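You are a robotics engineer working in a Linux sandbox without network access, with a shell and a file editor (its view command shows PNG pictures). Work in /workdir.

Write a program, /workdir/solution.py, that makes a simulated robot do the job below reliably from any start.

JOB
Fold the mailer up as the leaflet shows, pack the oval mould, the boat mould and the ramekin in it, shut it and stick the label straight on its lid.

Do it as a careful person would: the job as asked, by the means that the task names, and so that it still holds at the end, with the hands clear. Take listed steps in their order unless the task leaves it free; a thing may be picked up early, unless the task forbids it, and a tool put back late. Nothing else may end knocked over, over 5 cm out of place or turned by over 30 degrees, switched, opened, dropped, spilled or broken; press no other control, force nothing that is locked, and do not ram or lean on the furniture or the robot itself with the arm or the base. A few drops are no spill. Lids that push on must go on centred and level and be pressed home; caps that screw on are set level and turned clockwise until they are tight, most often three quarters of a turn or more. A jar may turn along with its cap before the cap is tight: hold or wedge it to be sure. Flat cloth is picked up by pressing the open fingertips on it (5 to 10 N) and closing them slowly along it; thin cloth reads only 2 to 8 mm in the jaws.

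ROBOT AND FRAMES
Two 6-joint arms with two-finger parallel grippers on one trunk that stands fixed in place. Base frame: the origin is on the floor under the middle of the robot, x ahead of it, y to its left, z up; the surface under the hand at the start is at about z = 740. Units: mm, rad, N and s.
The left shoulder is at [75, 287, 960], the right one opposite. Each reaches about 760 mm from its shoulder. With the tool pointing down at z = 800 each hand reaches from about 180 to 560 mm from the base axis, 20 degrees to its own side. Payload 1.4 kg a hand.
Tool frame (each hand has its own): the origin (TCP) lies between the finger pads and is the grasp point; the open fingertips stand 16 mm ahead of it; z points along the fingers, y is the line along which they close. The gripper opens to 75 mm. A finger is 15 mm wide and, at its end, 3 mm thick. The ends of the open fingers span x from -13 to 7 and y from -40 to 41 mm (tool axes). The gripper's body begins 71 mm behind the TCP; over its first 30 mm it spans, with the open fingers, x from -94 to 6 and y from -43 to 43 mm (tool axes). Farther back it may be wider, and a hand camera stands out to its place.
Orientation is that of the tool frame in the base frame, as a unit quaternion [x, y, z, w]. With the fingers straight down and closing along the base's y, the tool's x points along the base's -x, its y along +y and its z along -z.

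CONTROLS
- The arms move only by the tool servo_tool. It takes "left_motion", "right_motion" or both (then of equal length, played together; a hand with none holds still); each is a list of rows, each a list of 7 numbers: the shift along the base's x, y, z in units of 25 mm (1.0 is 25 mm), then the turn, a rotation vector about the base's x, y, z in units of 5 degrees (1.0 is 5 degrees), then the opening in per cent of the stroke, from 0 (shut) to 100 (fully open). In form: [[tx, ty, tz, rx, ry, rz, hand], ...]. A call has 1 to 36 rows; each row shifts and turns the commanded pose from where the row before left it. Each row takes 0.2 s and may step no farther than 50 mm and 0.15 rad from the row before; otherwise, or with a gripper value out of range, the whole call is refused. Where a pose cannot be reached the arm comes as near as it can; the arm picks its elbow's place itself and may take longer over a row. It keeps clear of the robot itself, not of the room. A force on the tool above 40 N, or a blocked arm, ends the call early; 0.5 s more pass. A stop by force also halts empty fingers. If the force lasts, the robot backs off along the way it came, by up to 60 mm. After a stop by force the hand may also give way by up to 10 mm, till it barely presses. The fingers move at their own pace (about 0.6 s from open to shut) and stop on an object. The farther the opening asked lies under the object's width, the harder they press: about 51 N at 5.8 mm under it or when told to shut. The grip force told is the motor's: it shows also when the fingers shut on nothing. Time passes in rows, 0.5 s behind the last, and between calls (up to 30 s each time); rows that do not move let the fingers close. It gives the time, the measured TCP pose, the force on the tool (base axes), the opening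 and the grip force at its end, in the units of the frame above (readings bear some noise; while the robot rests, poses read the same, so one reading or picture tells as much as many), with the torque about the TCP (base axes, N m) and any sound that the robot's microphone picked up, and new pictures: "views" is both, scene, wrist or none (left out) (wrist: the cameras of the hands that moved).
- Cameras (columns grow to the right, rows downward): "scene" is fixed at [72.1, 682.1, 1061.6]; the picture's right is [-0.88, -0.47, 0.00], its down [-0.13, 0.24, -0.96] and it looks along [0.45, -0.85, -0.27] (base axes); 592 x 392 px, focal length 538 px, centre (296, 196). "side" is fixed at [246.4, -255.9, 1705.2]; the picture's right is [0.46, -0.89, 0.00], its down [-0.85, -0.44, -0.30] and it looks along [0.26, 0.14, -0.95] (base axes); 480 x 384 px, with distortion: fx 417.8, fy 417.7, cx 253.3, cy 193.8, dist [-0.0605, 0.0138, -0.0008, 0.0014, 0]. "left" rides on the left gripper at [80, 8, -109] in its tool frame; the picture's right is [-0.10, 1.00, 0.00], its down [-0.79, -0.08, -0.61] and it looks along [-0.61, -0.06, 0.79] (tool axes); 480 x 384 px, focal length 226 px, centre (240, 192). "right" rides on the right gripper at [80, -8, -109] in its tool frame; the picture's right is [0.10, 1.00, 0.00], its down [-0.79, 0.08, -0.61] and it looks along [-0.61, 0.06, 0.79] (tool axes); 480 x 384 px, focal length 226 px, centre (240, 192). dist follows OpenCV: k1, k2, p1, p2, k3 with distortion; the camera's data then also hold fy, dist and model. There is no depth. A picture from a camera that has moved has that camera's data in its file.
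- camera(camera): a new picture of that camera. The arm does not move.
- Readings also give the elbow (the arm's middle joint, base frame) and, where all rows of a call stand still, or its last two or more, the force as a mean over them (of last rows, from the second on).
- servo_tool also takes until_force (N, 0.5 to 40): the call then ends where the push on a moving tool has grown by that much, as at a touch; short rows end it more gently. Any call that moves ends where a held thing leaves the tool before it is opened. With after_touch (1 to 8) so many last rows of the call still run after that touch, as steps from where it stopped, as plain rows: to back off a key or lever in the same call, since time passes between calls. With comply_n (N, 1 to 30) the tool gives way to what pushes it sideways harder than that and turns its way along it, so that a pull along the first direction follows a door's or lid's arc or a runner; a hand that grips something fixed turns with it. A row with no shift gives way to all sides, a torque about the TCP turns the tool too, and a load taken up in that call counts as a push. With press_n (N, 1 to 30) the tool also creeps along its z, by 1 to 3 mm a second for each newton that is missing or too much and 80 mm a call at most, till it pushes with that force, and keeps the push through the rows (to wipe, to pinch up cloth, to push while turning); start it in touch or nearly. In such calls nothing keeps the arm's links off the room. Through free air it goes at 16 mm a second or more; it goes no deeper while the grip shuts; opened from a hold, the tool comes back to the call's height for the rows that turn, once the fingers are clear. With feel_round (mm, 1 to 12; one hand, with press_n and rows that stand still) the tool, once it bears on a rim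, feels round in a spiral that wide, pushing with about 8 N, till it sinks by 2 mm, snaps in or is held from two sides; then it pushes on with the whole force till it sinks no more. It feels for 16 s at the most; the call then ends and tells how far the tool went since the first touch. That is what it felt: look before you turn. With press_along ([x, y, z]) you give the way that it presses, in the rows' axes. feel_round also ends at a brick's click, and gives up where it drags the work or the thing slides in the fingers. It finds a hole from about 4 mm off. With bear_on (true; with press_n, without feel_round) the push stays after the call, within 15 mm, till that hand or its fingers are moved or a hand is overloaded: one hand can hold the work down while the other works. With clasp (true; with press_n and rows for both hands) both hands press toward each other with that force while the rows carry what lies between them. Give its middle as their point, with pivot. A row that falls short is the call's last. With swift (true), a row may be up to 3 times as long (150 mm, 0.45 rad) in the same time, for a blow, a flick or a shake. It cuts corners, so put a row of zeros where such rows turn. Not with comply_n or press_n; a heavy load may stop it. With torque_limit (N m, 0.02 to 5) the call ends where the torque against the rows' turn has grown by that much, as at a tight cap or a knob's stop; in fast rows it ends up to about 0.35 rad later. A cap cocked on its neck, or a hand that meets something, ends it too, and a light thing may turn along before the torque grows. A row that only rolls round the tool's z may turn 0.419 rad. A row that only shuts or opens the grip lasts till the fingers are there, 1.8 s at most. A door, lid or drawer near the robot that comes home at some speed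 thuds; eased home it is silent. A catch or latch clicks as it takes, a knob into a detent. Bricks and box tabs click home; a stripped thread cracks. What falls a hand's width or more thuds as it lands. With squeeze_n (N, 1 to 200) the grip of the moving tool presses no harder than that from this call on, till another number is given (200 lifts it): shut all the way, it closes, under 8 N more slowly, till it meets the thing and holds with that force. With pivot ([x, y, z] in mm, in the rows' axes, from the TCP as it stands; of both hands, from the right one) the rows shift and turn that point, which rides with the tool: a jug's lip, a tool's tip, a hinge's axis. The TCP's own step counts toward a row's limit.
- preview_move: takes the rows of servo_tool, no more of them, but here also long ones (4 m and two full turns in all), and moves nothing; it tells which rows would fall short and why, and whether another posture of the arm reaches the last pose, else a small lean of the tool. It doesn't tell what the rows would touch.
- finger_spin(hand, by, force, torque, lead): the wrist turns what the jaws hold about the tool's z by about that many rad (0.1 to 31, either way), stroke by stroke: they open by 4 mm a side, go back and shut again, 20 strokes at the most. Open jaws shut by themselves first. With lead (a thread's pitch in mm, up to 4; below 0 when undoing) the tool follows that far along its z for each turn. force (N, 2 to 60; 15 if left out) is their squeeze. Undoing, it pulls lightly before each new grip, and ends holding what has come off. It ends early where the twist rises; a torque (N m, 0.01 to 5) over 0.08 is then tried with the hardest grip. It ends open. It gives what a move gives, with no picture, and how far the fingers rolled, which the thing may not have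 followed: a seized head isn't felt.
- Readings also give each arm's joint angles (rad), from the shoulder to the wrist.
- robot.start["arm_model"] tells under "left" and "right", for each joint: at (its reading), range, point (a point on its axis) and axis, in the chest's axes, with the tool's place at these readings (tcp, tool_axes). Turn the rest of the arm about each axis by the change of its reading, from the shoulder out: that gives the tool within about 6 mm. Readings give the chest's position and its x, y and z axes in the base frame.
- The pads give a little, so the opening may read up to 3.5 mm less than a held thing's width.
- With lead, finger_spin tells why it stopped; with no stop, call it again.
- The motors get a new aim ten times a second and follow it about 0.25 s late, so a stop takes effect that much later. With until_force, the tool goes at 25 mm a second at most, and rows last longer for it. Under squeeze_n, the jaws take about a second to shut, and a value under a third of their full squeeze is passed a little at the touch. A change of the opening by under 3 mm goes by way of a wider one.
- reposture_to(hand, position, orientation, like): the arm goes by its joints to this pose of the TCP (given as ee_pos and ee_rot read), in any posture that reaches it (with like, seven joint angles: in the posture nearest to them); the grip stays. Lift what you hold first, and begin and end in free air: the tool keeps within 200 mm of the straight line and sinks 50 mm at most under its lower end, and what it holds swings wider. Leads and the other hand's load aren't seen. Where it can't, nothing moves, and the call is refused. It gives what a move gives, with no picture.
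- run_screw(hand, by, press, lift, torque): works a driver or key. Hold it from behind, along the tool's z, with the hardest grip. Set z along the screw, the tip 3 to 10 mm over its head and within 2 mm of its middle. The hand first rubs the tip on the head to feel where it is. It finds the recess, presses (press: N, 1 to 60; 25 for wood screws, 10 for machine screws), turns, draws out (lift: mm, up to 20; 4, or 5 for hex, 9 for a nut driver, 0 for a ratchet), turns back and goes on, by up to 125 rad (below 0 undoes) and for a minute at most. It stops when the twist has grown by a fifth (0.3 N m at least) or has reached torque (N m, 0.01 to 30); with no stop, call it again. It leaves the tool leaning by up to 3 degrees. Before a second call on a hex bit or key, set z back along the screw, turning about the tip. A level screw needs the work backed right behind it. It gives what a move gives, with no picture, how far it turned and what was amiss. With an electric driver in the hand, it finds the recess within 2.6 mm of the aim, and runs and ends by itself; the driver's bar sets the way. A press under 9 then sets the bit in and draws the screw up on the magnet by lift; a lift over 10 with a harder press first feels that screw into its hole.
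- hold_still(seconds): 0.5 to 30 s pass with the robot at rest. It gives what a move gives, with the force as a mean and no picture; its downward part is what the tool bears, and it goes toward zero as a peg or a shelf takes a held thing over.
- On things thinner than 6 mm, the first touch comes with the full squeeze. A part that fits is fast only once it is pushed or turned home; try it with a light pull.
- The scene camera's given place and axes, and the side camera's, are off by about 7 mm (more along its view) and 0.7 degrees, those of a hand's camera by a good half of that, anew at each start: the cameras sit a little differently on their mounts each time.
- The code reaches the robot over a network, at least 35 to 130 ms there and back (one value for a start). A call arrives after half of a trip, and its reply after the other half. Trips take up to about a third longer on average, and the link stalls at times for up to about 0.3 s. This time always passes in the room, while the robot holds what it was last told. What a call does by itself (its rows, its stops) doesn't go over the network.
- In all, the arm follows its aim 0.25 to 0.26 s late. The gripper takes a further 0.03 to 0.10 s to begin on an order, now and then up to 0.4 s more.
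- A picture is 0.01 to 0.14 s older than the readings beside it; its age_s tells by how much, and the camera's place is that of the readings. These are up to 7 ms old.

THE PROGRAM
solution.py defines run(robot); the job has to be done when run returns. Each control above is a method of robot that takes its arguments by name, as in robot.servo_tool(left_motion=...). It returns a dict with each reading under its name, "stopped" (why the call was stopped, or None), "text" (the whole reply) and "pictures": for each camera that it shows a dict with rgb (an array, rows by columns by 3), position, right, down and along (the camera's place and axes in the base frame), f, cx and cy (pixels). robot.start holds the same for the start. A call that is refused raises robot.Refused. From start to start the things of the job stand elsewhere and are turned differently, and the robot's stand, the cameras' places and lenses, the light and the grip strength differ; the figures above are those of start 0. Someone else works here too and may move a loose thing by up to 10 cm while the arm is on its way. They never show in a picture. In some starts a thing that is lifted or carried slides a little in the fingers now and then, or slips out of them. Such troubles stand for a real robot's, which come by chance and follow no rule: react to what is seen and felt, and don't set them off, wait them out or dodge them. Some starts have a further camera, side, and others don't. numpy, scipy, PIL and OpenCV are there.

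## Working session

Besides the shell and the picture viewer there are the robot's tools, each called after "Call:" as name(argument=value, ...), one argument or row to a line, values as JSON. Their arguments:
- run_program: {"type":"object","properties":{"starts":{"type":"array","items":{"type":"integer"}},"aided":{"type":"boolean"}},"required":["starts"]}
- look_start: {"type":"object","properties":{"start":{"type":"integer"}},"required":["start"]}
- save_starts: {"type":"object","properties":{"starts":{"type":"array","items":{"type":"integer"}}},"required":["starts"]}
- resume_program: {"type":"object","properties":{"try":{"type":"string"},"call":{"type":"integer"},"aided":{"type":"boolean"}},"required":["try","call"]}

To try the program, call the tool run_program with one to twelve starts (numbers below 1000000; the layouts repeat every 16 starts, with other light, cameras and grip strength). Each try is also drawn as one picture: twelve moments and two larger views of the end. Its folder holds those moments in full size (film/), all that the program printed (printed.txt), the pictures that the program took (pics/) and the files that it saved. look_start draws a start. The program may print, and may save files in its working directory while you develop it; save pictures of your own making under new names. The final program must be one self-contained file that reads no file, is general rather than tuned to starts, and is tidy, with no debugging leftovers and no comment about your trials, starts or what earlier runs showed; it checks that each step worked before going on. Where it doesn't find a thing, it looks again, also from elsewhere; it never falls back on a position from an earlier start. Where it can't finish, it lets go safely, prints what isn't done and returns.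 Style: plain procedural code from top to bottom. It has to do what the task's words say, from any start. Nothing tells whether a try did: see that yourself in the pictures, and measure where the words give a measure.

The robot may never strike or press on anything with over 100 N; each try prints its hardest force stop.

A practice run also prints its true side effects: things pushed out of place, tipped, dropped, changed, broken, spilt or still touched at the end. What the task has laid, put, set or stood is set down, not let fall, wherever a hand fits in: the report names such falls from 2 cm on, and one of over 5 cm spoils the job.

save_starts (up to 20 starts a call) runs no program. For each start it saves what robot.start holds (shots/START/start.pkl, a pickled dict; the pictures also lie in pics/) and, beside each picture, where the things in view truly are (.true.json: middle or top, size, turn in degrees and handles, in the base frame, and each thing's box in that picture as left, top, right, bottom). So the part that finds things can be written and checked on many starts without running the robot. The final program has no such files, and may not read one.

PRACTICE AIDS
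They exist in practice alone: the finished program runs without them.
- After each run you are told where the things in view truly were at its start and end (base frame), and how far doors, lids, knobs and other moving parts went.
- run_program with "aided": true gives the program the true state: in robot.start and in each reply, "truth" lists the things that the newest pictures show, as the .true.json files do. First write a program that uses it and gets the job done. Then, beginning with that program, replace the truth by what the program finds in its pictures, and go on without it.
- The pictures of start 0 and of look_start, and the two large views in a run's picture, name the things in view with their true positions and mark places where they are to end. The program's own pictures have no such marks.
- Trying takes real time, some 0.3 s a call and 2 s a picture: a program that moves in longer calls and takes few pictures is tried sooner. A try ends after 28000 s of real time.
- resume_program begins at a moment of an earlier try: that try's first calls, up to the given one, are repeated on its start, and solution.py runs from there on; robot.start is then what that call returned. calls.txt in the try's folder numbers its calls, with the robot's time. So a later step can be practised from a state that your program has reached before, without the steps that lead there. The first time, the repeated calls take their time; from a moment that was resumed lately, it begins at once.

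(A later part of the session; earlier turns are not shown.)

```bash
cd /workdir; cat core.py ops.py
```

```text
import numpy as np
from kin import *
HANDS=('left','right')
OTHER={'left':'right','right':'left'}
KP=np.array([80,80,80,10,10,10.])
BAND=np.radians([[-0.55,-1.7,-1.5,-1.0,-0.75,-0.85],[0.55,1.6,0.9,1.1,0.65,0.8]])
PLAY=np.radians([0.11,0.1,0.05,0.05,0.07,0.03])
FLEX=np.radians([0,0.13,0.1,0.6,0.7,0.2])
LAG=np.array([0,0,0,0.8,0.8,0.8])
TIP=np.array([1,0,16.])
TABLE=740.
S={}
def mark(name): pass
def sag(h,q):
    T,P,A=fk(h,q)
    c=np.array([(P[1]+P[2])/2,(P[2]+P[3])/2,(P[3]+P[4])/2,P[5],T[:3,3]+T[:3,:3]@[-35,0,-90]]); m=np.array([1.2,0.9,0.45,0.35,0.7])*9.81e-3
    tau=[0]+[A[j]@np.cross(m[j-1:]@(c[j-1:]-P[j]),[0,0,-1]) for j in range(1,6)]
    return FLEX*(tau-np.array([0,7,6,0.3,0,0]))
def begin(r):
    for h in HANDS:
        q=six(r,h)
        S[h]=dict(q=q,qc=q.copy(),Tc=readpose(r,h),band=BAND.copy(),way=np.zeros(6),off=np.zeros(6),grip=r[h+'_width'],F=np.zeros(3))
        S[h]['aim']=true_pose(h)
    S['r']=r
def joints(h):
    s=S[h]; return s['q']+s['off']+sag(h,s['q'])
def true_pose(h): return fk(h,joints(h))[0]
def at(T,p): return np.asarray(p,float)@T[:3,:3].T+T[:3,3]
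def tip(h,pt=TIP): return at(true_pose(h),pt)
def tool(az,tilt,roll,p,pt=TIP):
    R=rotv([0,0,np.radians(az)])@rotv([0,np.radians(180-tilt),0])@rotv([0,0,np.radians(roll)])
    return pose(R,np.array(p,float)-R@pt)
def shifted(T,d): return pose(T[:3,:3],T[:3,3]+d)
def line(T0,T1,step=25,rstep=0.1,pt=TIP):
    a,b=at(T0,pt),at(T1,pt); rv=logr(T1[:3,:3]@T0[:3,:3].T)
    n=int(max(1,np.ceil(np.linalg.norm(b-a)/step),np.ceil(np.linalg.norm(rv)/rstep)))
    out=[]
    for t in np.arange(1,n+1)/n:
        R=rotv(rv*t)@T0[:3,:3]; out.append(pose(R,a+(b-a)*t-R@pt))
    return out
def commands(h,track):
    s=S[h]; q=(s['qd'] if np.any(s['F'][:3]) and 'qd' in s else s['q']).copy(); way=s['way'].copy(); seed=joints(h); out=[]; driven=np.zeros(6,bool); first=q; worst=0
    for T,g,F in track:
        seed,err=ik(h,T,seed)
        worst=max(worst,err)
        qd=seed-s['off']; qd=qd-sag(h,qd); d=qd-q; go=np.abs(d)>np.radians([0.06,0.06,0.08,0.12,0.15,0.3])
        way=np.where(go,np.sign(d),way); q=np.where(go,qd,q); driven|=go
        load=np.zeros(6)
        if np.any(F[:3]):
            Tt,P,A=fk(h,seed); load=(np.cross(A,at(Tt,F[3:6] if len(F)>3 else TIP)-P)@F[:3]+(A@F[6:] if len(F)>6 else 0))/1000/KP
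        lead=np.where(way>0,s['band'][1],np.where(way<0,s['band'][0],0))
        out.append((q+lead+load,g,way,q))
    if worst>3: print('UNREACH',h,round(worst),T[:3,3].round())
    if worst>40: raise RuntimeError('out of reach')
    qs=np.array([first]+[o[3] for o in out]); haste=np.r_[LAG*(qs[2:]-qs[:-2])/2,np.zeros((1,6))]
    over=np.max([np.maximum(o[0]-HI,LO-o[0]) for o in out],0)
    if over.max()>0.02: print('CLIP',h,np.degrees(np.maximum(over,0)).round())
    return [(np.clip(o[0]+d,LO,HI),*o[1:]) for o,d in zip(out,haste)],driven
def take(r):
    S['r']=r; S.setdefault('heard',[]).extend(w for w in('click','thud') if w in r['text'])
    for h in HANDS: S[h]['q']=six(r,h)-PLAY*S[h]['way']
def rows_for(plan,n):
    """rows of servo_tool that lead through the planned joint commands, and the plan's index for each row"""
    last={h:S[h]['Tc'] for h in plan}; rows={h:[] for h in plan}; index=[]
    for k in range(n):
        Ts={h:fk(h,plan[h][k][0])[0] for h in plan}
        ds={h:np.r_[Ts[h][:3,3]-last[h][:3,3],logr(Ts[h][:3,:3]@last[h][:3,:3].T)] for h in plan}
        m=int(max(max(np.linalg.norm(d[:3])/49,np.linalg.norm(d[3:])/0.148) for d in ds.values()))+1
        for h,d in ds.items():
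            rows[h]+=[[*map(float,d[:3]/m/25),*map(float,np.degrees(d[3:])/m/5),float(np.clip(plan[h][k][1]/0.75,0,100))]]*m
        last=Ts; index+=[k]*m
    return rows,index,last
def play(robot,tracks,views='none',learn=True,again=3,**opts):
    n=max(len(t) for t in tracks.values()); tracks={h:t+t[-1:]*(n-len(t)) for h,t in tracks.items()}; plan={}; driven={}
    for h,t in tracks.items(): plan[h],driven[h]=commands(h,[(T,t[k-1][1] if 0<k<n-1 else w,F) for k,(T,w,F) in enumerate(t)])
    rows,index,last=rows_for(plan,n)
    for a in range(0,len(index),36):
        r=robot.servo_tool(views=views if a+36>=len(index) else 'none',**{h+'_motion':rows[h][a:a+36] for h in plan},**opts)
        for h in plan: S[h]['way']=plan[h][-1][2]; S[h]['grip']=tracks[h][-1][1]
        take(r)
        if r['stopped']:
            print('STOP',r['stopped'][:70])
            idle={h:[(S[h]['aim'],S[h]['grip'],S[h]['F'])] for h in HANDS if h not in plan}
            for h in HANDS:
                S[h].update(qc=six(r,h),Tc=readpose(r,h))
                if h in plan or not np.any(S[h]['F'][:3]): S[h].update(way=np.zeros(6),aim=true_pose(h),F=np.zeros(3))
            if 'left the tool' not in r['stopped'] or not again: return r
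            k=index[min(a+int(r['stopped'].split('row ')[1].split()[0]),len(index)-1)]
            return play(robot,{**idle,**{h:t[k:]+t[-1:] for h,t in tracks.items()}},views,False,again-1,**opts)
        for k in r:
            if 'reach' in k or 'clear' in k: print('NOTE',k,r[k])
    for h in plan:
        s=S[h]; s.update(qc=plan[h][-1][0],qd=plan[h][-1][3],Tc=last[h],aim=tracks[h][-1][0],F=tracks[h][-1][2])
        if learn and not np.any(s['F'][:3]):
            short=np.clip(plan[h][-1][3]-s['q'],-0.01,0.01)
            for j in np.flatnonzero(driven[h]): s['band'][int(s['way'][j]>0),j]+=0.6*short[j]
    return r
def track(h,poses,grip=None,F=(0,0,0),step=25,rstep=0.1,still=1,start=None):
    g=S[h]['grip'] if grip is None else grip; T0=S[h]['aim'] if start is None else start; out=[]
    for T in poses: out+=line(T0,T,step,rstep); T0=T
    return [(T,g,np.array(F,float)) for T in out+[T0]*still]
def miss(h): return tip(h)-at(S[h]['aim'],TIP)
def settle(robot,hands,tol=1.2):
    for i in range(4):
        off=[h for h in hands if np.linalg.norm(miss(h))>tol]
        if not off: break
        play(robot,{h:track(h,[],still=1) for h in off})
def go(robot,h,*poses,views='none',tol=None,learn=True,opts={},**kw):
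    r=play(robot,{h:track(h,poses,**kw)},views,learn,**opts)
    if tol is not None: settle(robot,[h],tol)
    return S['r']
def lean(h,back,out,spin,p,pt=TIP):
    """tool pose with its point pt at p; the wrist leans toward the robot and to the hand's own side, and spin turns the camera from the robot to that side"""
    s=SIDE[h]; k=np.sin(np.radians(spin))**2; turn=lambda *v:rotv(np.radians(v))
    R=turn(0,-back*k,0)@turn(-out*s,0,0)@turn(0,-back*(1-k),0)@turn(0,0,-spin*s)@np.diag([-1.,1,-1])
    return pose(R,np.array(p,float)-R@pt)
from cal import *
from dev import P,mark
import dev
def bt(az,tilt,roll,p,pt=TIP): return S['box']@tool(az,tilt,roll,p,pt)
def bv(F): return S['box'][:3,:3]@np.array(F,float)
def where(h,pt=TIP): return at(inv(S['box']),tip(h,pt)).round(1)
def finger(side,w=75): return np.array([1,side*w/2,16.])
def hold(robot,h,az,tilt,roll,p,F=12,grip=0):
    go(robot,h,bt(az,tilt,roll,[p[0],p[1],90]),bt(az,tilt,roll,[p[0],p[1],15]),grip=grip,step=35,tol=2)
    go(robot,h,bt(az,tilt,roll,[p[0],p[1],4]),step=5,learn=False)
    go(robot,h,F=(0,0,-F),still=3)
def seq(h,items,g=None,step=8,pt=TIP):
    out=[];T0=S[h]['aim']; g=S[h]['grip'] if g is None else g
    for T,F in items:
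        out+=[(t,g,np.r_[bv(F),pt]) for t in line(T0,T,step,0.1,pt)]; T0=T
    return out+[out[-1]]
def A(*names):
    t={dev.short(a['name']):a['now'] for a in dev.R[0].known.values() if 'now' in a}
    new={dev.short(a['name']) for a in dev.R[0].last.get('truth') or []}
    return ' '.join(f"{n}{'=' if n in new else '~'}{t.get(n,'?')}" for n in names)
def bl(h,att,p,pt=TIP): return S['box']@lean(h,*att,[p[0],p[1]*SIDE[h],p[2]],pt)
def press(robot,h,att,p,F=18,grip=0,z=3):
    go(robot,h,bl(h,att,[*p,z+40]),bl(h,att,[*p,z+10]),grip=grip,step=35,tol=2.5)
    play(robot,{h:track(h,[bl(h,att,[*p,z])],step=5,still=0)+track(h,[],F=(0,0,-F),still=3,start=bl(h,att,[*p,z]))})
def polar(c,r,a): return c[0]+r*np.cos(np.radians(a)),c[1]+r*np.sin(np.radians(a))
def key(att,p,w=0,F=(0,0,0)): return np.r_[att,p,w,F].astype(float)
def kpose(h,k,side=0):
    s=SIDE[h]; pt=np.array([1,side*s*k[6]/2,16.])
    return S['box']@lean(h,*k[:3],k[3:6]*[1,s,1],pt),k[6],np.r_[bv(k[7:]*[1,s,1]),pt]
def path(h,keys,side=0,step=8,fast=30,still=1):
    T,w,F=kpose(h,keys[0],side); F0=F if np.any(S[h]['F'][:3]) else np.zeros(3)
    out=[(t,w,F0) for t in line(S[h]['aim'],T,fast,0.13)[:-1]]+[(T,w,F)]
    for a,b in zip(keys,keys[1:]):
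        n=int(max(1,np.ceil(np.linalg.norm((b-a)[3:6])/step),np.ceil(np.abs(b-a)[:3].max()/6),np.ceil(abs(b-a)[6]/12),np.ceil(np.abs(b-a)[7:].max()/6)))
        out+=[kpose(h,a+(b-a)*t,side) for t in np.arange(1,n+1)/n]
    return out+out[-1:]*still
def run_keys(robot,h,*keys,views='none',tol=None,**kw):
    play(robot,{h:path(h,keys,**kw)},views)
    if tol: settle(robot,[h],tol)
def cs(a): return np.cos(np.radians(a)),np.sin(np.radians(a))
def press(robot,h,att,p,F=18,w=0,z=3):
    run_keys(robot,h,key(att,[*p,z+45],w),key(att,[*p,z+10],w),step=20,tol=2.5)
    run_keys(robot,h,key(att,[*p,z+10],w),key(att,[*p,z],w),key(att,[*p,z],w,(0,0,-F)),step=5,still=2)
def at_box(h,side=0): return where(h,np.array([1,side*SIDE[h]*S['r'][h+'_width']/2,16.]))*[1,SIDE[h],1]
L,R='left','right'
def true_box():
    a=[a for a in dev.R[0].known.values() if a['name']=='mailer'][0]
    return planar(a['centre'][0],a['centre'][1],a['yaw']+90)
def angles():
    m={'front wall':'front','back wall':'back','lid':'lid','tuck flap':'flap'}
    for s,t in(('left','L'),('right','R')):
        m.update({f'{s} outer wall':'outer'+t,f'{s} wall top':'top'+t,f'{s} inner wall':'inner'+t,f'{s} front ear':'fear'+t,f'{s} back ear':'bear'+t,f'{s} lid wing':'wing'+t})
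    return {m[a['name'][7:]]:a['now'] for a in dev.R[0].known.values() if 'now' in a and a['name'][7:] in m}
def sync():
    if 'G' not in S: S['G']=S['box']@inv(true_box())
    S['box']=S['G']@true_box(); S['ang']={'lid':4,**S.get('ang',{}),**angles()}
def both(robot,views='none',**ks): return play(robot,ks,views)
def yielding(h,p,n):
    T,P_,A_=fk(h,joints(h)); return ((np.cross(A_,p-P_)@n)**2/KP).sum()/1000
def push(robot,h,keys,N,side=0,most=14,slack=4,grow=0,log=None,step=6):
    """follow keys whose last three entries give the way of the load, and adapt the push to how far the tip lags"""
    for a,b in zip(keys,keys[1:]):
        N+=grow
        for _ in range(3):
            k=lambda k:np.r_[k[:7],k[7:]*N]
            play(robot,{h:path(h,[k(a),k(b)],side,step)[1:]}); a=b
            T,_,F=kpose(h,b,side); p=tip(h,F[3:]); lag=(at(T,F[3:])-p)@F[:3]
            if log: P(log,b[3:6],at_box(h,side),'N',round(N,1),'lag',round(lag,1))
            N=np.clip(N+0.9*lag/yielding(h,p,F[:3]),0.1,most)
            if lag<slack or N==most: break
    return N
def spot(name,x,y,off,**ang):
    """a point beside a panel, given as on the flat blank, and the panel's inward normal"""
    T=frames(ang)[IDX[name]]; return at(T,[x,y,THICK/2+off]),T[:3,2]
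def ramp(t,ts,vs): return np.interp(t,ts,vs)
def trace(robot,h,tr,n=2,names=(),side=0):
    for i in range(0,len(tr),n):
        play(robot,{h:tr[i:i+n]}); T,_,F=tr[i:i+n][-1]
        P(' tr',(at(inv(S['box'])@T,F[3:] if len(F)>3 else TIP)*[1,SIDE[h],1]),at_box(h,side),A(*names))
```

```bash
cd /workdir; cat kin.py vis.py cal.py dev.py; cat mk.sh o.sh
```

```text
import numpy as np
from scipy.spatial.transform import Rotation as Rot
SIDE={'left':1,'right':-1}
LO=np.array([-2.583,-1.535,0.035,-1.535,0.035,-2.059]); HI=np.array([3.019,2.059,3.054,1.535,3.106,2.059])
Q0=np.array([0,0,np.pi/2,0,np.pi/2,0])
def rotv(v):
    a=np.sqrt(v[0]*v[0]+v[1]*v[1]+v[2]*v[2])
    if a<1e-12: return np.eye(3)
    x,y,z=v[0]/a,v[1]/a,v[2]/a; K=np.array([[0,-z,y],[z,0,-x],[-y,x,0]])
    return np.eye(3)+np.sin(a)*K+(1-np.cos(a))*K@K
def logr(R): return Rot.from_matrix(R).as_rotvec()
def pose(R,p):
    T=np.eye(4);T[:3,:3]=R;T[:3,3]=p;return T
def inv(T): return pose(T[:3,:3].T,-T[:3,:3].T@T[:3,3])
def fk(h,q):
    s=SIDE[h]
    P=np.array([[60,0,919.],[80,0,960],[80,0,1224],[325,0,1284],[399,0,1284],[434.3,0,1284]])+[0,300*s,0]
    A=np.array([[0,0,-s],[0,1,0],[0,1,0],[0,1,0],[0,0,s],[-s,0,0.]])
    R=np.eye(3);t=np.zeros(3);Pw=[];Aw=[]
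    for j in range(6):
        Pw.append(R@P[j]+t);Aw.append(R@A[j])
        r=rotv(A[j]*(q[j]-Q0[j])); t=t+R@(P[j]-r@P[j]); R=R@r
    T=pose(R@np.array([[0,0,1],[0,1,0],[-1,0,0.]]),R@np.array([565.3,300*s,1240])+t)
    return T,np.array(Pw),np.array(Aw)
def jac(T,P,A): return np.vstack([np.cross(A,T[:3,3]-P).T,A.T])
def ik(h,Tg,q=None,n=60):
    q=np.array([0.5,0.5,1.2,1.0,1.57,0.]) if q is None else np.array(q,float)
    W=np.array([1,1,1,200,200,200.])
    for i in range(n):
        T,P,A=fk(h,q); e=np.r_[Tg[:3,3]-T[:3,3],logr(Tg[:3,:3]@T[:3,:3].T)]*W
        if np.abs(e).max()<0.02: break
        J=jac(T,P,A)*W[:,None]
        d=np.linalg.solve(J.T@J+100*np.eye(6),J.T@e); d*=min(1,0.4/np.abs(d).max())
        q=np.clip(q+d,LO,HI)
    return q,np.linalg.norm(e)
def six(r,h): return np.delete(np.array(r[h+'_joint angles']),2)
def readpose(r,h): return pose(Rot.from_quat(r[h+'_ee_rot']).as_matrix(),r[h+'_ee_pos'])
def campose(c): return pose(np.column_stack([c['right'],c['down'],c['along']]),c['position'])
import numpy as np, cv2
from kin import *
from scipy.ndimage import map_coordinates
THICK=3.0
def _half():
    wing=[(111+44*t-21.8*t*(1-t),77+48*t+21.8*t*(1-t)) for t in np.linspace(0,1,6)]
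    return dict(
     outer=('base',88.2,[(-53,88.2),(-53,146.3),(-48.9,146.3),(48.9,146.3),(53,146.3),(53,88.2)],(2,5)),
     top=('outer',146.3,[(-48.9,146.3),(-48.9,153.1),(48.9,153.1),(48.9,146.3)],(1,3)),
     inner=('top',153.1,[(-48.7,153.1),(-45.8,209),(45.8,209),(48.7,153.1)],(3,)),
     fear=('front',84.8,[(-106.7,84.8),(-105.4,106.5),(-91.2,131.4),(-58,131.4),(-54.5,127),(-54,84.8)],(5,)),
     bear=('back',84.8,[(54,84.8),(54.5,127),(58,131.4),(91.2,131.4),(105.4,106.5),(106.7,84.8)],(5,)),
     wing=('lid',77,wing+[(184.8,125),(201.3,77)],(7,)))
def build():
    corner=[(237.2+22.8*np.sin(t),49.3+22.8*np.cos(t)) for t in np.linspace(0,np.pi/2,5)]
    notch=[(-108.5+12*np.cos(t),12*np.sin(t)) for t in np.linspace(-np.pi/2,np.pi/2,7)]
    P={'base':(None,None,None,[(-51.5,-88.2),(-51.5,88.2),(51.5,88.2),(51.5,-88.2)],(0,1,2,3)),
       'front':('base',(-51.5,0),(0,1,0),[(-51.5,84.8),(-51.5,-84.8),(-108.5,-84.8),*notch,(-108.5,84.8)],(0,1,10)),
       'back':('base',(51.5,0),(0,-1,0),[(51.5,-84.8),(51.5,84.8),(109.1,84.8),(109.1,-84.8)],(0,1,2,3)),
       'lid':('back',(109.1,0),(0,-1,0),[(109.1,-77),(109.1,77),(210,77),(210,-77)],(0,1,2,3)),
       'flap':('lid',(210,0),(0,-1,0),[(210,-72.1),(210,72.1),*corner,*[(x,-y) for x,y in corner[::-1]]],(0,))}
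    for tag,s in (('L',1),('R',-1)):
        for n,(par,y,poly,creases) in _half().items():
            P[n+tag]=(par+tag if par in('outer','top') else par,(0,s*y),(s,0,0),[(a,s*b) for a,b in poly],creases)
    return P
PANELS=build(); NAMES=list(PANELS); IDX={n:i for i,n in enumerate(NAMES)}
POLY=[np.array(PANELS[n][3],float) for n in NAMES]
def frames(ang):
    F=[]
    for n,(par,pt,ax,_,_) in PANELS.items():
        if par is None: F.append(np.eye(4)); continue
        R=rotv(np.array(ax)*np.radians(ang.get(n,0.))); c=np.array([*pt,THICK/2])
        F.append(F[IDX[par]]@pose(R,c-R@c))
    return np.array(F)
def samples(gap=5.0):
    out=[]
    def add(i,poly,creases,sign):
        poly=np.array(poly,float); nxt=np.roll(poly,-1,0); area=np.sum(poly[:,0]*nxt[:,1]-poly[:,1]*nxt[:,0])
        for k,(a,b) in enumerate(zip(poly,nxt)):
            L=np.linalg.norm(b-a); n=max(1,int(L/gap)); d=(b-a)/L; nrm=np.array([d[1],-d[0]])*np.sign(area)*sign
            for t in (np.arange(n)+1)/(n+1): out.append([i,*(a+(b-a)*t),*nrm,k in creases])
    for i,n in enumerate(NAMES): add(i,POLY[i],PANELS[n][4],1)
    for s in (1,-1): add(0,[(-10.6,78.8*s),(10.6,78.8*s),(10.6,83.3*s),(-10.6,83.3*s)],(),-1)
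    return np.array(out)
SAMP=samples()
MASKS=[]
for poly in POLY:
    m=np.zeros((800,800),np.uint8); cv2.fillPoly(m,[np.int32(np.round((poly+400)*16))],1,shift=4); MASKS.append(m)
MASKS=np.array(MASKS)
FOC,CEN=225.7,np.array([239.5,191.5])
def proj(C,P):
    Q=(P-C[:3,3])@C[:3,:3]; return Q[...,:2]/np.maximum(Q[...,2:],1)*FOC+CEN
def rays(C,u): return np.c_[(u-CEN)/FOC,np.ones(len(u))]@C[:3,:3].T
def cast(F,o,d):
    """distance along rays d from o to each panel's mid-plane (inf where it misses)"""
    out=np.full((len(F),len(d)),np.inf)
    for i,T in enumerate(F):
        oo=(o-T[:3,3])@T[:3,:3]; dd=d@T[:3,:3]; t=(THICK/2-oo[2])/np.where(np.abs(dd[:,2])<1e-9,1e-9,dd[:,2])
        p=np.clip(np.round(oo[:2]+dd[:,:2]*t[:,None])+400,0,799).astype(int)
        out[i]=np.where((t>0)&(MASKS[i,p[:,1],p[:,0]]>0),t,np.inf)
    return out
def hand_hulls(w):
    f=np.array([[6,0,17],[6,3,17],[-6,0,17],[-6,3,17],[6,26,-62],[6,0,-62],[-70,0,-62],[-70,22,-62],[-50,12,-33]],float)+[0,w/2,0]
    box=lambda x0,x1,y,z0,z1: np.array([[x,b,z] for x in (x0,x1) for b in(-y,y) for z in (z0,z1)],float)
    return [f,f*[1,-1,1],box(-94,6,max(46,w/2+26),-68,-56),box(-94,6,48,-100,-62),box(-76,-12,32,-230,-100)]
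def draw_hulls(mask,C,hulls,val=1):
    for H in hulls:
        Q=(H-C[:3,3])@C[:3,:3]
        near=Q[:,2]<8
        if near.all(): continue
        if near.any():
            a=Q[~near][:,None];b=Q[near][None]; t=(a[...,2]-8)/(a[...,2]-b[...,2]); Q=np.r_[Q[~near],(a+(b-a)*t[...,None]).reshape(-1,3)]
        u=np.clip(Q[:,:2]/Q[:,2:]*FOC+CEN,-3e4,3e4)
        cv2.fillConvexPoly(mask,cv2.convexHull(np.int32(u)),val)
def edge_points(F,C):
    """model edge samples that show against something that is not card"""
    i=SAMP[:,0].astype(int); T=F[i]; o=C[:3,3]
    up=np.einsum('ij,ij->i',o-T[:,:3,3],T[:,:3,2])>THICK/2
    loc=np.c_[SAMP[:,1:3],up*THICK]; P=np.einsum('ijk,ik->ij',T[:,:3,:3],loc)+T[:,:3,3]
    N=np.einsum('ijk,ik->ij',T[:,:3,:2],SAMP[:,3:5]); u=proj(C,P); t=proj(C,P+np.cross(T[:,:3,2],N))-u
    t/=np.linalg.norm(t,axis=1)[:,None]+1e-9; n=np.c_[-t[:,1],t[:,0]]; across=((proj(C,P+N)-u)*n).sum(1); n*=np.sign(across)[:,None]
    depth=(P-o)@C[:3,2]
    hit=cast(F,o,rays(C,u)); hit[i,np.arange(len(i))]=np.inf
    seen=(hit.min(0)>depth-8)&(depth>15)&(np.abs(across)*depth/FOC>0.12)
    behind=cast(F,o,rays(C,u+n*(1.5+2.5*FOC/np.maximum(depth,15))[:,None])).min(0)
    slot=np.arange(len(i))>=len(i)-10
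    return i,loc,u,n,seen,np.isfinite(behind)&~slot,depth
def find_edges(f,u,n,reach):
    s=np.arange(-reach-1.5,reach+1.51,0.5); Q=u[:,None]+n[:,None]*s[None,:,None]
    V=map_coordinates(f,[Q[...,1],Q[...,0]],order=1,mode='nearest'); G=V[:,:-4]-V[:,4:]; k=G.argmax(1); g=G.max(1)
    w=np.maximum(G-0.6*g[:,None],0)*(np.abs(np.arange(G.shape[1])-k[:,None])<4)
    return (w*s[2:-2]).sum(1)/(w.sum(1)+1e-9),g
def cardness(rgb):
    a=cv2.GaussianBlur(rgb.astype(np.float32),(0,0),0.7); return a[...,0]-0.7*a[...,1]
def rob(r,c): return np.sign(r)*c*np.sqrt(np.log1p((r/c)**2))
def solve(f,x,n=3,eps=1e-3):
    for _ in range(n):
        r=f(x); J=np.array([(f(x+eps*e)-r)/eps for e in np.eye(len(x))]).T
        x=x-np.linalg.solve(J.T@J+1e-9*np.eye(len(x)),J.T@r)
    return x
from core import *
from vis import *
MOUNT={'left':pose(rotv([-0.496,-0.5479,1.6017]),[80.12,7.89,-108.47]),'right':pose(rotv([-0.5337,-0.4839,1.4153]),[79.84,-7.92,-109.5])}
FINGER=np.array([[5,26.6,-61],[5,21.3,-42],[5,12.2,-22],[5,6,-3],[5.5,2.9,16],[5.5,0.1,16],[-3.5,-0.2,16],[-10.7,-1.1,5],[-45.8,1.2,-33]])
FLAT=frames({})
def nudge(T,x): return T@pose(rotv(np.radians(x[:3])),x[3:6])
def planar(x,y,a): return pose(rotv([0,0,np.radians(a)]),[x,y,TABLE])
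def heading(B): return np.degrees(np.arctan2(B[1,0],B[0,0]))
def arm_hulls(h):
    T,P,A=fk(h,joints(h)); cube=np.array([[a,b,c] for a in(-1,1) for b in(-1,1) for c in(-1,1)],float)
    out=[at(T,H) for H in hand_hulls(S['r'][h+'_width'])]+[at(T,np.r_[cube*16+[88,0,-118],cube*6+[-20,0,-118]])]
    return out+[np.r_[P[2]+cube*38,P[3]+cube*38],np.r_[P[3]+cube*35,P[4]+cube*35,P[4]*1.9-P[5]*0.9+cube*30]]
def view_of(h,pic):
    M=S[h].get('mount',MOUNT[h]); C=true_pose(h)@M
    own=np.zeros((384,480),np.uint8); draw_hulls(own,M,hand_hulls(S['r'][h+'_width']))
    mask=cv2.dilate(own,np.ones((9,9) if 'mount' in S[h] else (25,25))); mask[:4]=mask[-4:]=1; mask[:,:4]=mask[:,-4:]=1
    other=np.zeros_like(own); draw_hulls(other,C,arm_hulls(OTHER[h])); mask|=cv2.dilate(other,np.ones((9,9)))
    return dict(h=h,rgb=pic['rgb'],f=cardness(pic['rgb']),mask=mask,q=S[h]['q']+sag(h,S[h]['q']),C=C,width=S['r'][h+'_width'])
def look(robot,h):
    for _ in range(5):
        before=six(S['r'],h); take(robot.hold_still(seconds=0.5))
        if np.abs(six(S['r'],h)-before).max()<0.006: break
    r=robot.camera(camera=h); return view_of(h,r['pictures'][h])
def colours(rgb):
    a=cv2.GaussianBlur(rgb.astype(np.float32),(0,0),0.8)+3
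    grey=np.median(a[345:380,170:310].reshape(-1,3),0); a=a*(grey.mean()/grey*[0.98,0.98,1.04])**0.7
    total=a.sum(2); rg=(a[...,0]-a[...,1])/total; gb=(a[...,1]-a[...,2])/total
    return (rg>0.04)&(gb>0.035)&(gb<rg*2.2)&(total>70),(rg<-0.04)&(gb>0)
def fit_mount(h,views):
    t=np.concatenate([k+(np.arange(n)+1)/(n+1) for k,n in enumerate([4,4,4,5,3,3,3,5])]); k=t.astype(int)
    D=FINGER[k+1]-FINGER[k]; P=FINGER[k]+D*(t-k)[:,None]+[0,37.45,0]
    P=np.r_[P,P*[1,-1,1]]; D=np.r_[D,-D*[1,-1,1]]; M=MOUNT[h]
    d=proj(M,P+D*0.01)-proj(M,P); n=np.c_[-d[:,1],d[:,0]]/np.linalg.norm(d,axis=1)[:,None]
    fs=[cv2.GaussianBlur(v['rgb'].astype(np.float32),(0,0),0.6)@np.float32([0.7,1,-0.7]) for v in views if v['width']>73]
    g=np.arange(-11,11.1,1.); ts=np.stack(np.meshgrid(g,g,g[::2]),-1).reshape(-1,3)
    Q=((P-M[:3,3])@M[:3,:3])[None]-ts[:,None]; U=Q[...,:2]/Q[...,2:]*FOC+CEN; score=0
    for f in fs:
        f=np.log(np.maximum(cv2.GaussianBlur(f,(0,0),0.8),0)+10); s=lambda U:map_coordinates(f,[U[...,1],U[...,0]],order=1)
        score=score+np.clip(s(U+2*n)-s(U-2*n),0,0.5).sum(1)
    x=np.r_[0,0,0,ts[score.argmax()]]
    for reach in (4,3,2,2,2):
        u=proj(nudge(M,x),P); found=[find_edges(-f,u,n,reach) for f in fs]
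        off=np.array([o for o,_ in found]); w=np.array([g>12 for _,g in found])/np.sqrt(1+(off/(reach/4))**2)/np.sqrt(len(fs))
        x=solve(lambda x:np.r_[((((proj(nudge(M,x),P)-u)*n).sum(1)-off)*w).ravel(),x*[2,2,2,.2,.2,.2]],x,1)
    return nudge(M,x)
def blank_distance():
    m=MASKS.max(0); m=cv2.morphologyEx(m,cv2.MORPH_CLOSE,np.ones((5,5)))
    return cv2.distanceTransform(1-m,cv2.DIST_L2,5)-cv2.distanceTransform(m,cv2.DIST_L2,5)
BLANK=blank_distance()
def blank_gap(p): return map_coordinates(BLANK,[p[...,1]+400,p[...,0]+400],order=1,mode='nearest')
def on_plane(C,u,z):
    d=rays(C,u); return C[:3,3]+d*((z-C[2,3])/np.minimum(d[:,2],-0.05))[:,None]
def card_contour(v):
    """pixels where the largest patch of card borders on the green table, and pixels within that patch"""
    card,green=colours(v['rgb']); card=cv2.morphologyEx(np.uint8(card&(v['mask']==0)),cv2.MORPH_OPEN,np.ones((5,5)))
    n,lab,stats,_=cv2.connectedComponentsWithStats(card)
    if n<2 or stats[1:,4].max()<1500: return None
    card=np.uint8(np.isin(lab,1+np.flatnonzero(stats[1:,4]>0.15*stats[1:,4].max())))
    edge=(card>cv2.erode(card,np.ones((3,3))))&(cv2.dilate(np.uint8(green),np.ones((7,7)))>0)&(cv2.dilate(v['mask'],np.ones((5,5)))==0)
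    pick=lambda m,n:np.argwhere(m)[:,::-1][::max(1,int(m.sum())//n)].astype(float)
    return pick(edge,150),pick(card>0,60)
def find_blank(v):
    """the flat blank's pose, searched for over the whole table"""
    found=card_contour(v)
    if found is None or len(found[0])<40: return None
    edge,inside=found; E=on_plane(v['C'],edge,TABLE+THICK)[:,:2]; I=on_plane(v['C'],inside,TABLE+THICK)[:,:2]
    g=np.stack(np.meshgrid(np.arange(200,600,12.),np.arange(-300,230,12.)),-1).reshape(-1,1,2); best=[]
    for a in np.arange(-60,61,6.):
        R=planar(0,0,a)[:2,:2]; cost=np.minimum(np.abs(blank_gap((E[::2]-g)@R)),25).mean(1)+np.clip(blank_gap((I-g)@R),0,25).mean(1)
        best.append((cost.min(),*g[cost.argmin(),0],a))
    fits=[rough_fit(v,planar(*b[1:]),edge) for b in sorted(best)[:4]]
    cost,C=min(fits,key=lambda f:f[0])
    return C if cost<1.5 else None
def rough_fit(v,B,edge,scales=(12,8,6,4,3,2,2)):
    C=inv(B)@v['C']; x=np.zeros(6)
    def gaps(x):
        Cx=nudge(C,x); P=on_plane(Cx,edge,THICK); return blank_gap(P)*FOC/np.linalg.norm(P-Cx[:3,3],axis=1)
    for c in scales:
        for _ in range(2):
            w=1/np.sqrt(1+(gaps(x)/c)**2); x=solve(lambda x:np.r_[gaps(x)*w,x*np.repeat([0.5,0.06],3)*c],x,1,0.05)
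    return np.median(np.abs(gaps(x))),nudge(C,x)
def match_edges(v,F,C,reach):
    i,loc,u,n,seen,oncard,_=edge_points(F,C); k=np.clip(np.int32(u),0,[479,383])
    ok=np.flatnonzero(seen&~oncard&(v['mask'][k[:,1],k[:,0]]==0))
    off,g=find_edges(v['f'],u[ok],n[ok],reach); good=g>6; k=ok[good]
    return i[k],loc[k],u[k]+n[k]*off[good,None],n[k],len(ok)
def edge_gaps(F,C,m):
    T=F[m[0]]; return ((proj(C,np.einsum('ijk,ik->ij',T[:,:3,:3],m[1])+T[:,:3,3])-m[2])*m[3]).sum(1)
def fine_fit(v,C):
    for reach in (5,4,3,2,2):
        m=match_edges(v,FLAT,C,reach); w=1/np.sqrt(1+(edge_gaps(FLAT,C,m)/(reach/4))**2)
        C=nudge(C,solve(lambda x:np.r_[edge_gaps(FLAT,nudge(C,x),m)*w,x*0.1],np.zeros(6),1))
    good=np.abs(edge_gaps(FLAT,C,m))<0.8
    return C,tuple(a[good] for a in m[:4]),good.sum()/max(m[4],1)
def fit_arms(views,B):
    """joint offsets, camera leans and the blank's pose that explain all views together"""
    def unpack(x): return {h:(np.radians(x[3+12*k:9+12*k]),nudge(S[h]['mount'],x[9+12*k:15+12*k])) for k,h in enumerate(HANDS)},planar(*x[:3])
    def cost(x,pixels):
        arms,B=unpack(x); out=[]
        for v in views:
            off,M=arms[v['h']]; T=fk(v['h'],v['q']+off)[0]; C=inv(B)@T@M
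            if pixels: out.append(edge_gaps(FLAT,C,v['match'])*3/np.sqrt(len(v['match'][0])))
            out.append(np.r_[at(inv(C),[0,0,0])-at(inv(v['seen']),[0,0,0]),logr(C[:3,:3].T@v['seen'][:3,:3])*150]*(0.15 if pixels else 0.5))
            out.append((T[:3,3]-fk(v['h'],v['q'])[0][:3,3])/25)
        return np.concatenate(out+[x[3:]/np.tile([2,4,4,5,3,4,.3,.3,.3,.6,.6,.6],2)])
    x=np.r_[B[0,3],B[1,3],heading(B),np.zeros(24)]
    x=solve(lambda x:cost(x,True),solve(lambda x:cost(x,False),x,3),2)
    arms,B=unpack(x)
    for v in views: v['rms']=np.sqrt(np.mean(edge_gaps(FLAT,inv(B)@fk(v['h'],v['q']+arms[v['h']][0])[0]@arms[v['h']][1],v['match'])**2))
    return arms,B
def gaze(h,az,tilt,roll,target,dist):
    """tool pose whose camera has the target in the free part of its picture"""
    T=tool(az,tilt,roll,[0,0,0]); C=T@MOUNT[h]; d=C[:3,:3]@[0,-0.36,0.93]
    return shifted(T,np.array(target)-d*dist-C[:3,3])
def rest(h): return tool(-20*SIDE[h],15,0,[330,230*SIDE[h],930])
def measure_blank(v,B=None):
    C=None
    if B is not None:
        found=card_contour(v)
        if found is not None and len(found[0])>30:
            cost,C=rough_fit(v,B,found[0]); C=C if cost<1.5 else None
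    C=find_blank(v) if C is None else C
    if C is None: return False
    v['seen'],v['match'],share=fine_fit(v,C); v['share']=share
    return share>0.45 and len(v['match'][0])>50
def flatten(B): return planar(B[0,3],B[1,3],heading(B))
def calibrate(robot):
    views=[]; every=[]
    for x,y,z,tilt in ((275,200,1000,-2),(400,210,990,16),(330,120,960,10)):
        if views and y<150: break
        play(robot,{h:track(h,[tool(-8*SIDE[h],tilt,0,[x,SIDE[h]*y-40,z])],grip=75,step=40,still=2) for h in HANDS})
        for h in HANDS:
            v=look(robot,h); every.append(v)
            if measure_blank(v): views.append(v)
    if not views: return False
    for h in HANDS: S[h]['mount']=fit_mount(h,[v for v in every if v['h']==h])
    arms,B=fit_arms(views,flatten(views[0]['C']@inv(views[0]['seen'])))
    for h in HANDS: S[h]['off']=arms[h][0]; S[h]['aim']=true_pose(h)
    for h in HANDS:
        s=SIDE[h]; az=np.degrees(np.arctan2(B[1,3]-300*s,B[0,3]-60)); o=OTHER[h]
        for k,(da,tilt,roll,y,dist) in enumerate([(0,30,0,30,260),(-25,40,-65,60,230),(-20,20,20,70,240),(25,25,50,0,250)]):
            T=gaze(h,az+da*s,tilt,roll*s,at(B,[20,y*s,0]),dist)
            T=shifted(T,[0,0,max(0,TABLE+75-at(T,TIP)[2])])
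            if ik(h,T,joints(h))[1]>3: print('skip',h,k); continue
            tracks={h:track(h,[T],step=40,rstep=0.13,still=2)}
            if k==0: tracks[o]=track(o,[shifted(rest(o),[0,-60*s+B[1,3]/2,0])],step=40,rstep=0.13)
            play(robot,tracks); v=look(robot,h); every.append(v)
            if measure_blank(v,B): views.append(v)
    for h in HANDS: S[h]['mount']=fit_mount(h,[v for v in every if v['h']==h])
    arms,B=fit_arms(views,B)
    for h in HANDS: S[h]['off'],S[h]['mount']=arms[h]; S[h]['aim']=true_pose(h)
    S['box']=B
    for v in every: v['C']=fk(v['h'],v['q']+S[v['h']]['off'])[0]@S[v['h']]['mount']
    S['views']=every
    print('cal',len(every),[(v['h'][0],len(v['match'][0]),round(float(v['share']),2),round(float(v['rms']),1)) for v in views],B[:2,3].round(1),round(heading(B),1),*[np.degrees(S[h]['off']).round(1) for h in HANDS])
    return True
import sys,pickle,os,builtins,time,traceback
import numpy as np, devlog, core
np.set_printoptions(precision=1,suppress=True,linewidth=200)
R=[None]; SEEN={}
def short(n): return n[7:].replace('left ','L').replace('right ','R').replace('front ear','fear').replace('back ear','bear').replace(' wall','').replace('wall ','').replace('lid wing','wing').replace('tuck ','')
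def truth():
    t=R[0].last.get('truth') or []
    return ' '.join(f"{short(a['name'])}={a['now']:.0f}" for a in sorted(t,key=lambda a:short(a['name'])) if 'now' in a and abs(SEEN.get(a['name'],0)-a['now'])>1.5 and not SEEN.update({a['name']:a['now']}))+' '+' '.join(f"@{a['centre']} {a['yaw']+90:.0f} t{a['tilt']}" for a in t if a['name']=='mailer')
def P(*a): print(*a,truth())
def mark(name):
    pickle.dump((R[0].n,core.S),open(f'mark_{name}.pkl','wb')); print('MARK',name)
def launch(robot,fn,resume=None):
    robot=devlog.Proxy(robot); R[0]=robot; f=open('out.txt','w'); t0=time.time()
    builtins.print=lambda *a,**k:(f.write(' '.join(map(str,(robot.n,)+a))+'\n'),f.flush())
    for m in list(sys.modules.values()):
        if getattr(m,'__file__','') and str(m.__file__).startswith('/workdir/') and hasattr(m,'mark'): m.mark=mark; m.note=P
    if resume:
        robot.n,s=pickle.load(open(resume,'rb')); core.S.update(s)
    else: core.begin(robot.start)
    try: fn(robot)
    except Exception: print(traceback.format_exc())
    mark('end'); print('END real',round(time.time()-t0),'cpu',round(time.process_time()),'sim',robot.last.get('time_s'))
#!/bin/bash
# usage: mk.sh module func [run mark]   -> writes stub; prints call number for resume
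RES=None
if [ -n "$3" ]; then RES="'/workdir/runs/$3/mark_$4.pkl'"; python3 -c "import pickle;print('resume call',pickle.load(open($RES,'rb'))[0])"; fi
cat > /workdir/solution.py <<EE
import sys,os
os.environ['OPENBLAS_NUM_THREADS']='1'
sys.path.insert(0,'/workdir')
import dev,$1
def run(robot): dev.launch(robot,$1.$2,$RES)
EE
#!/bin/bash
# print out.txt of the newest run(s)
n=${1:-$(ls /workdir/runs | tail -1 | cut -c1-3)}
for d in /workdir/runs/${n}_*; do echo "== $(basename $d)"; tail -n ${2:-60} $d/out.txt | cut -c1-260; done
```

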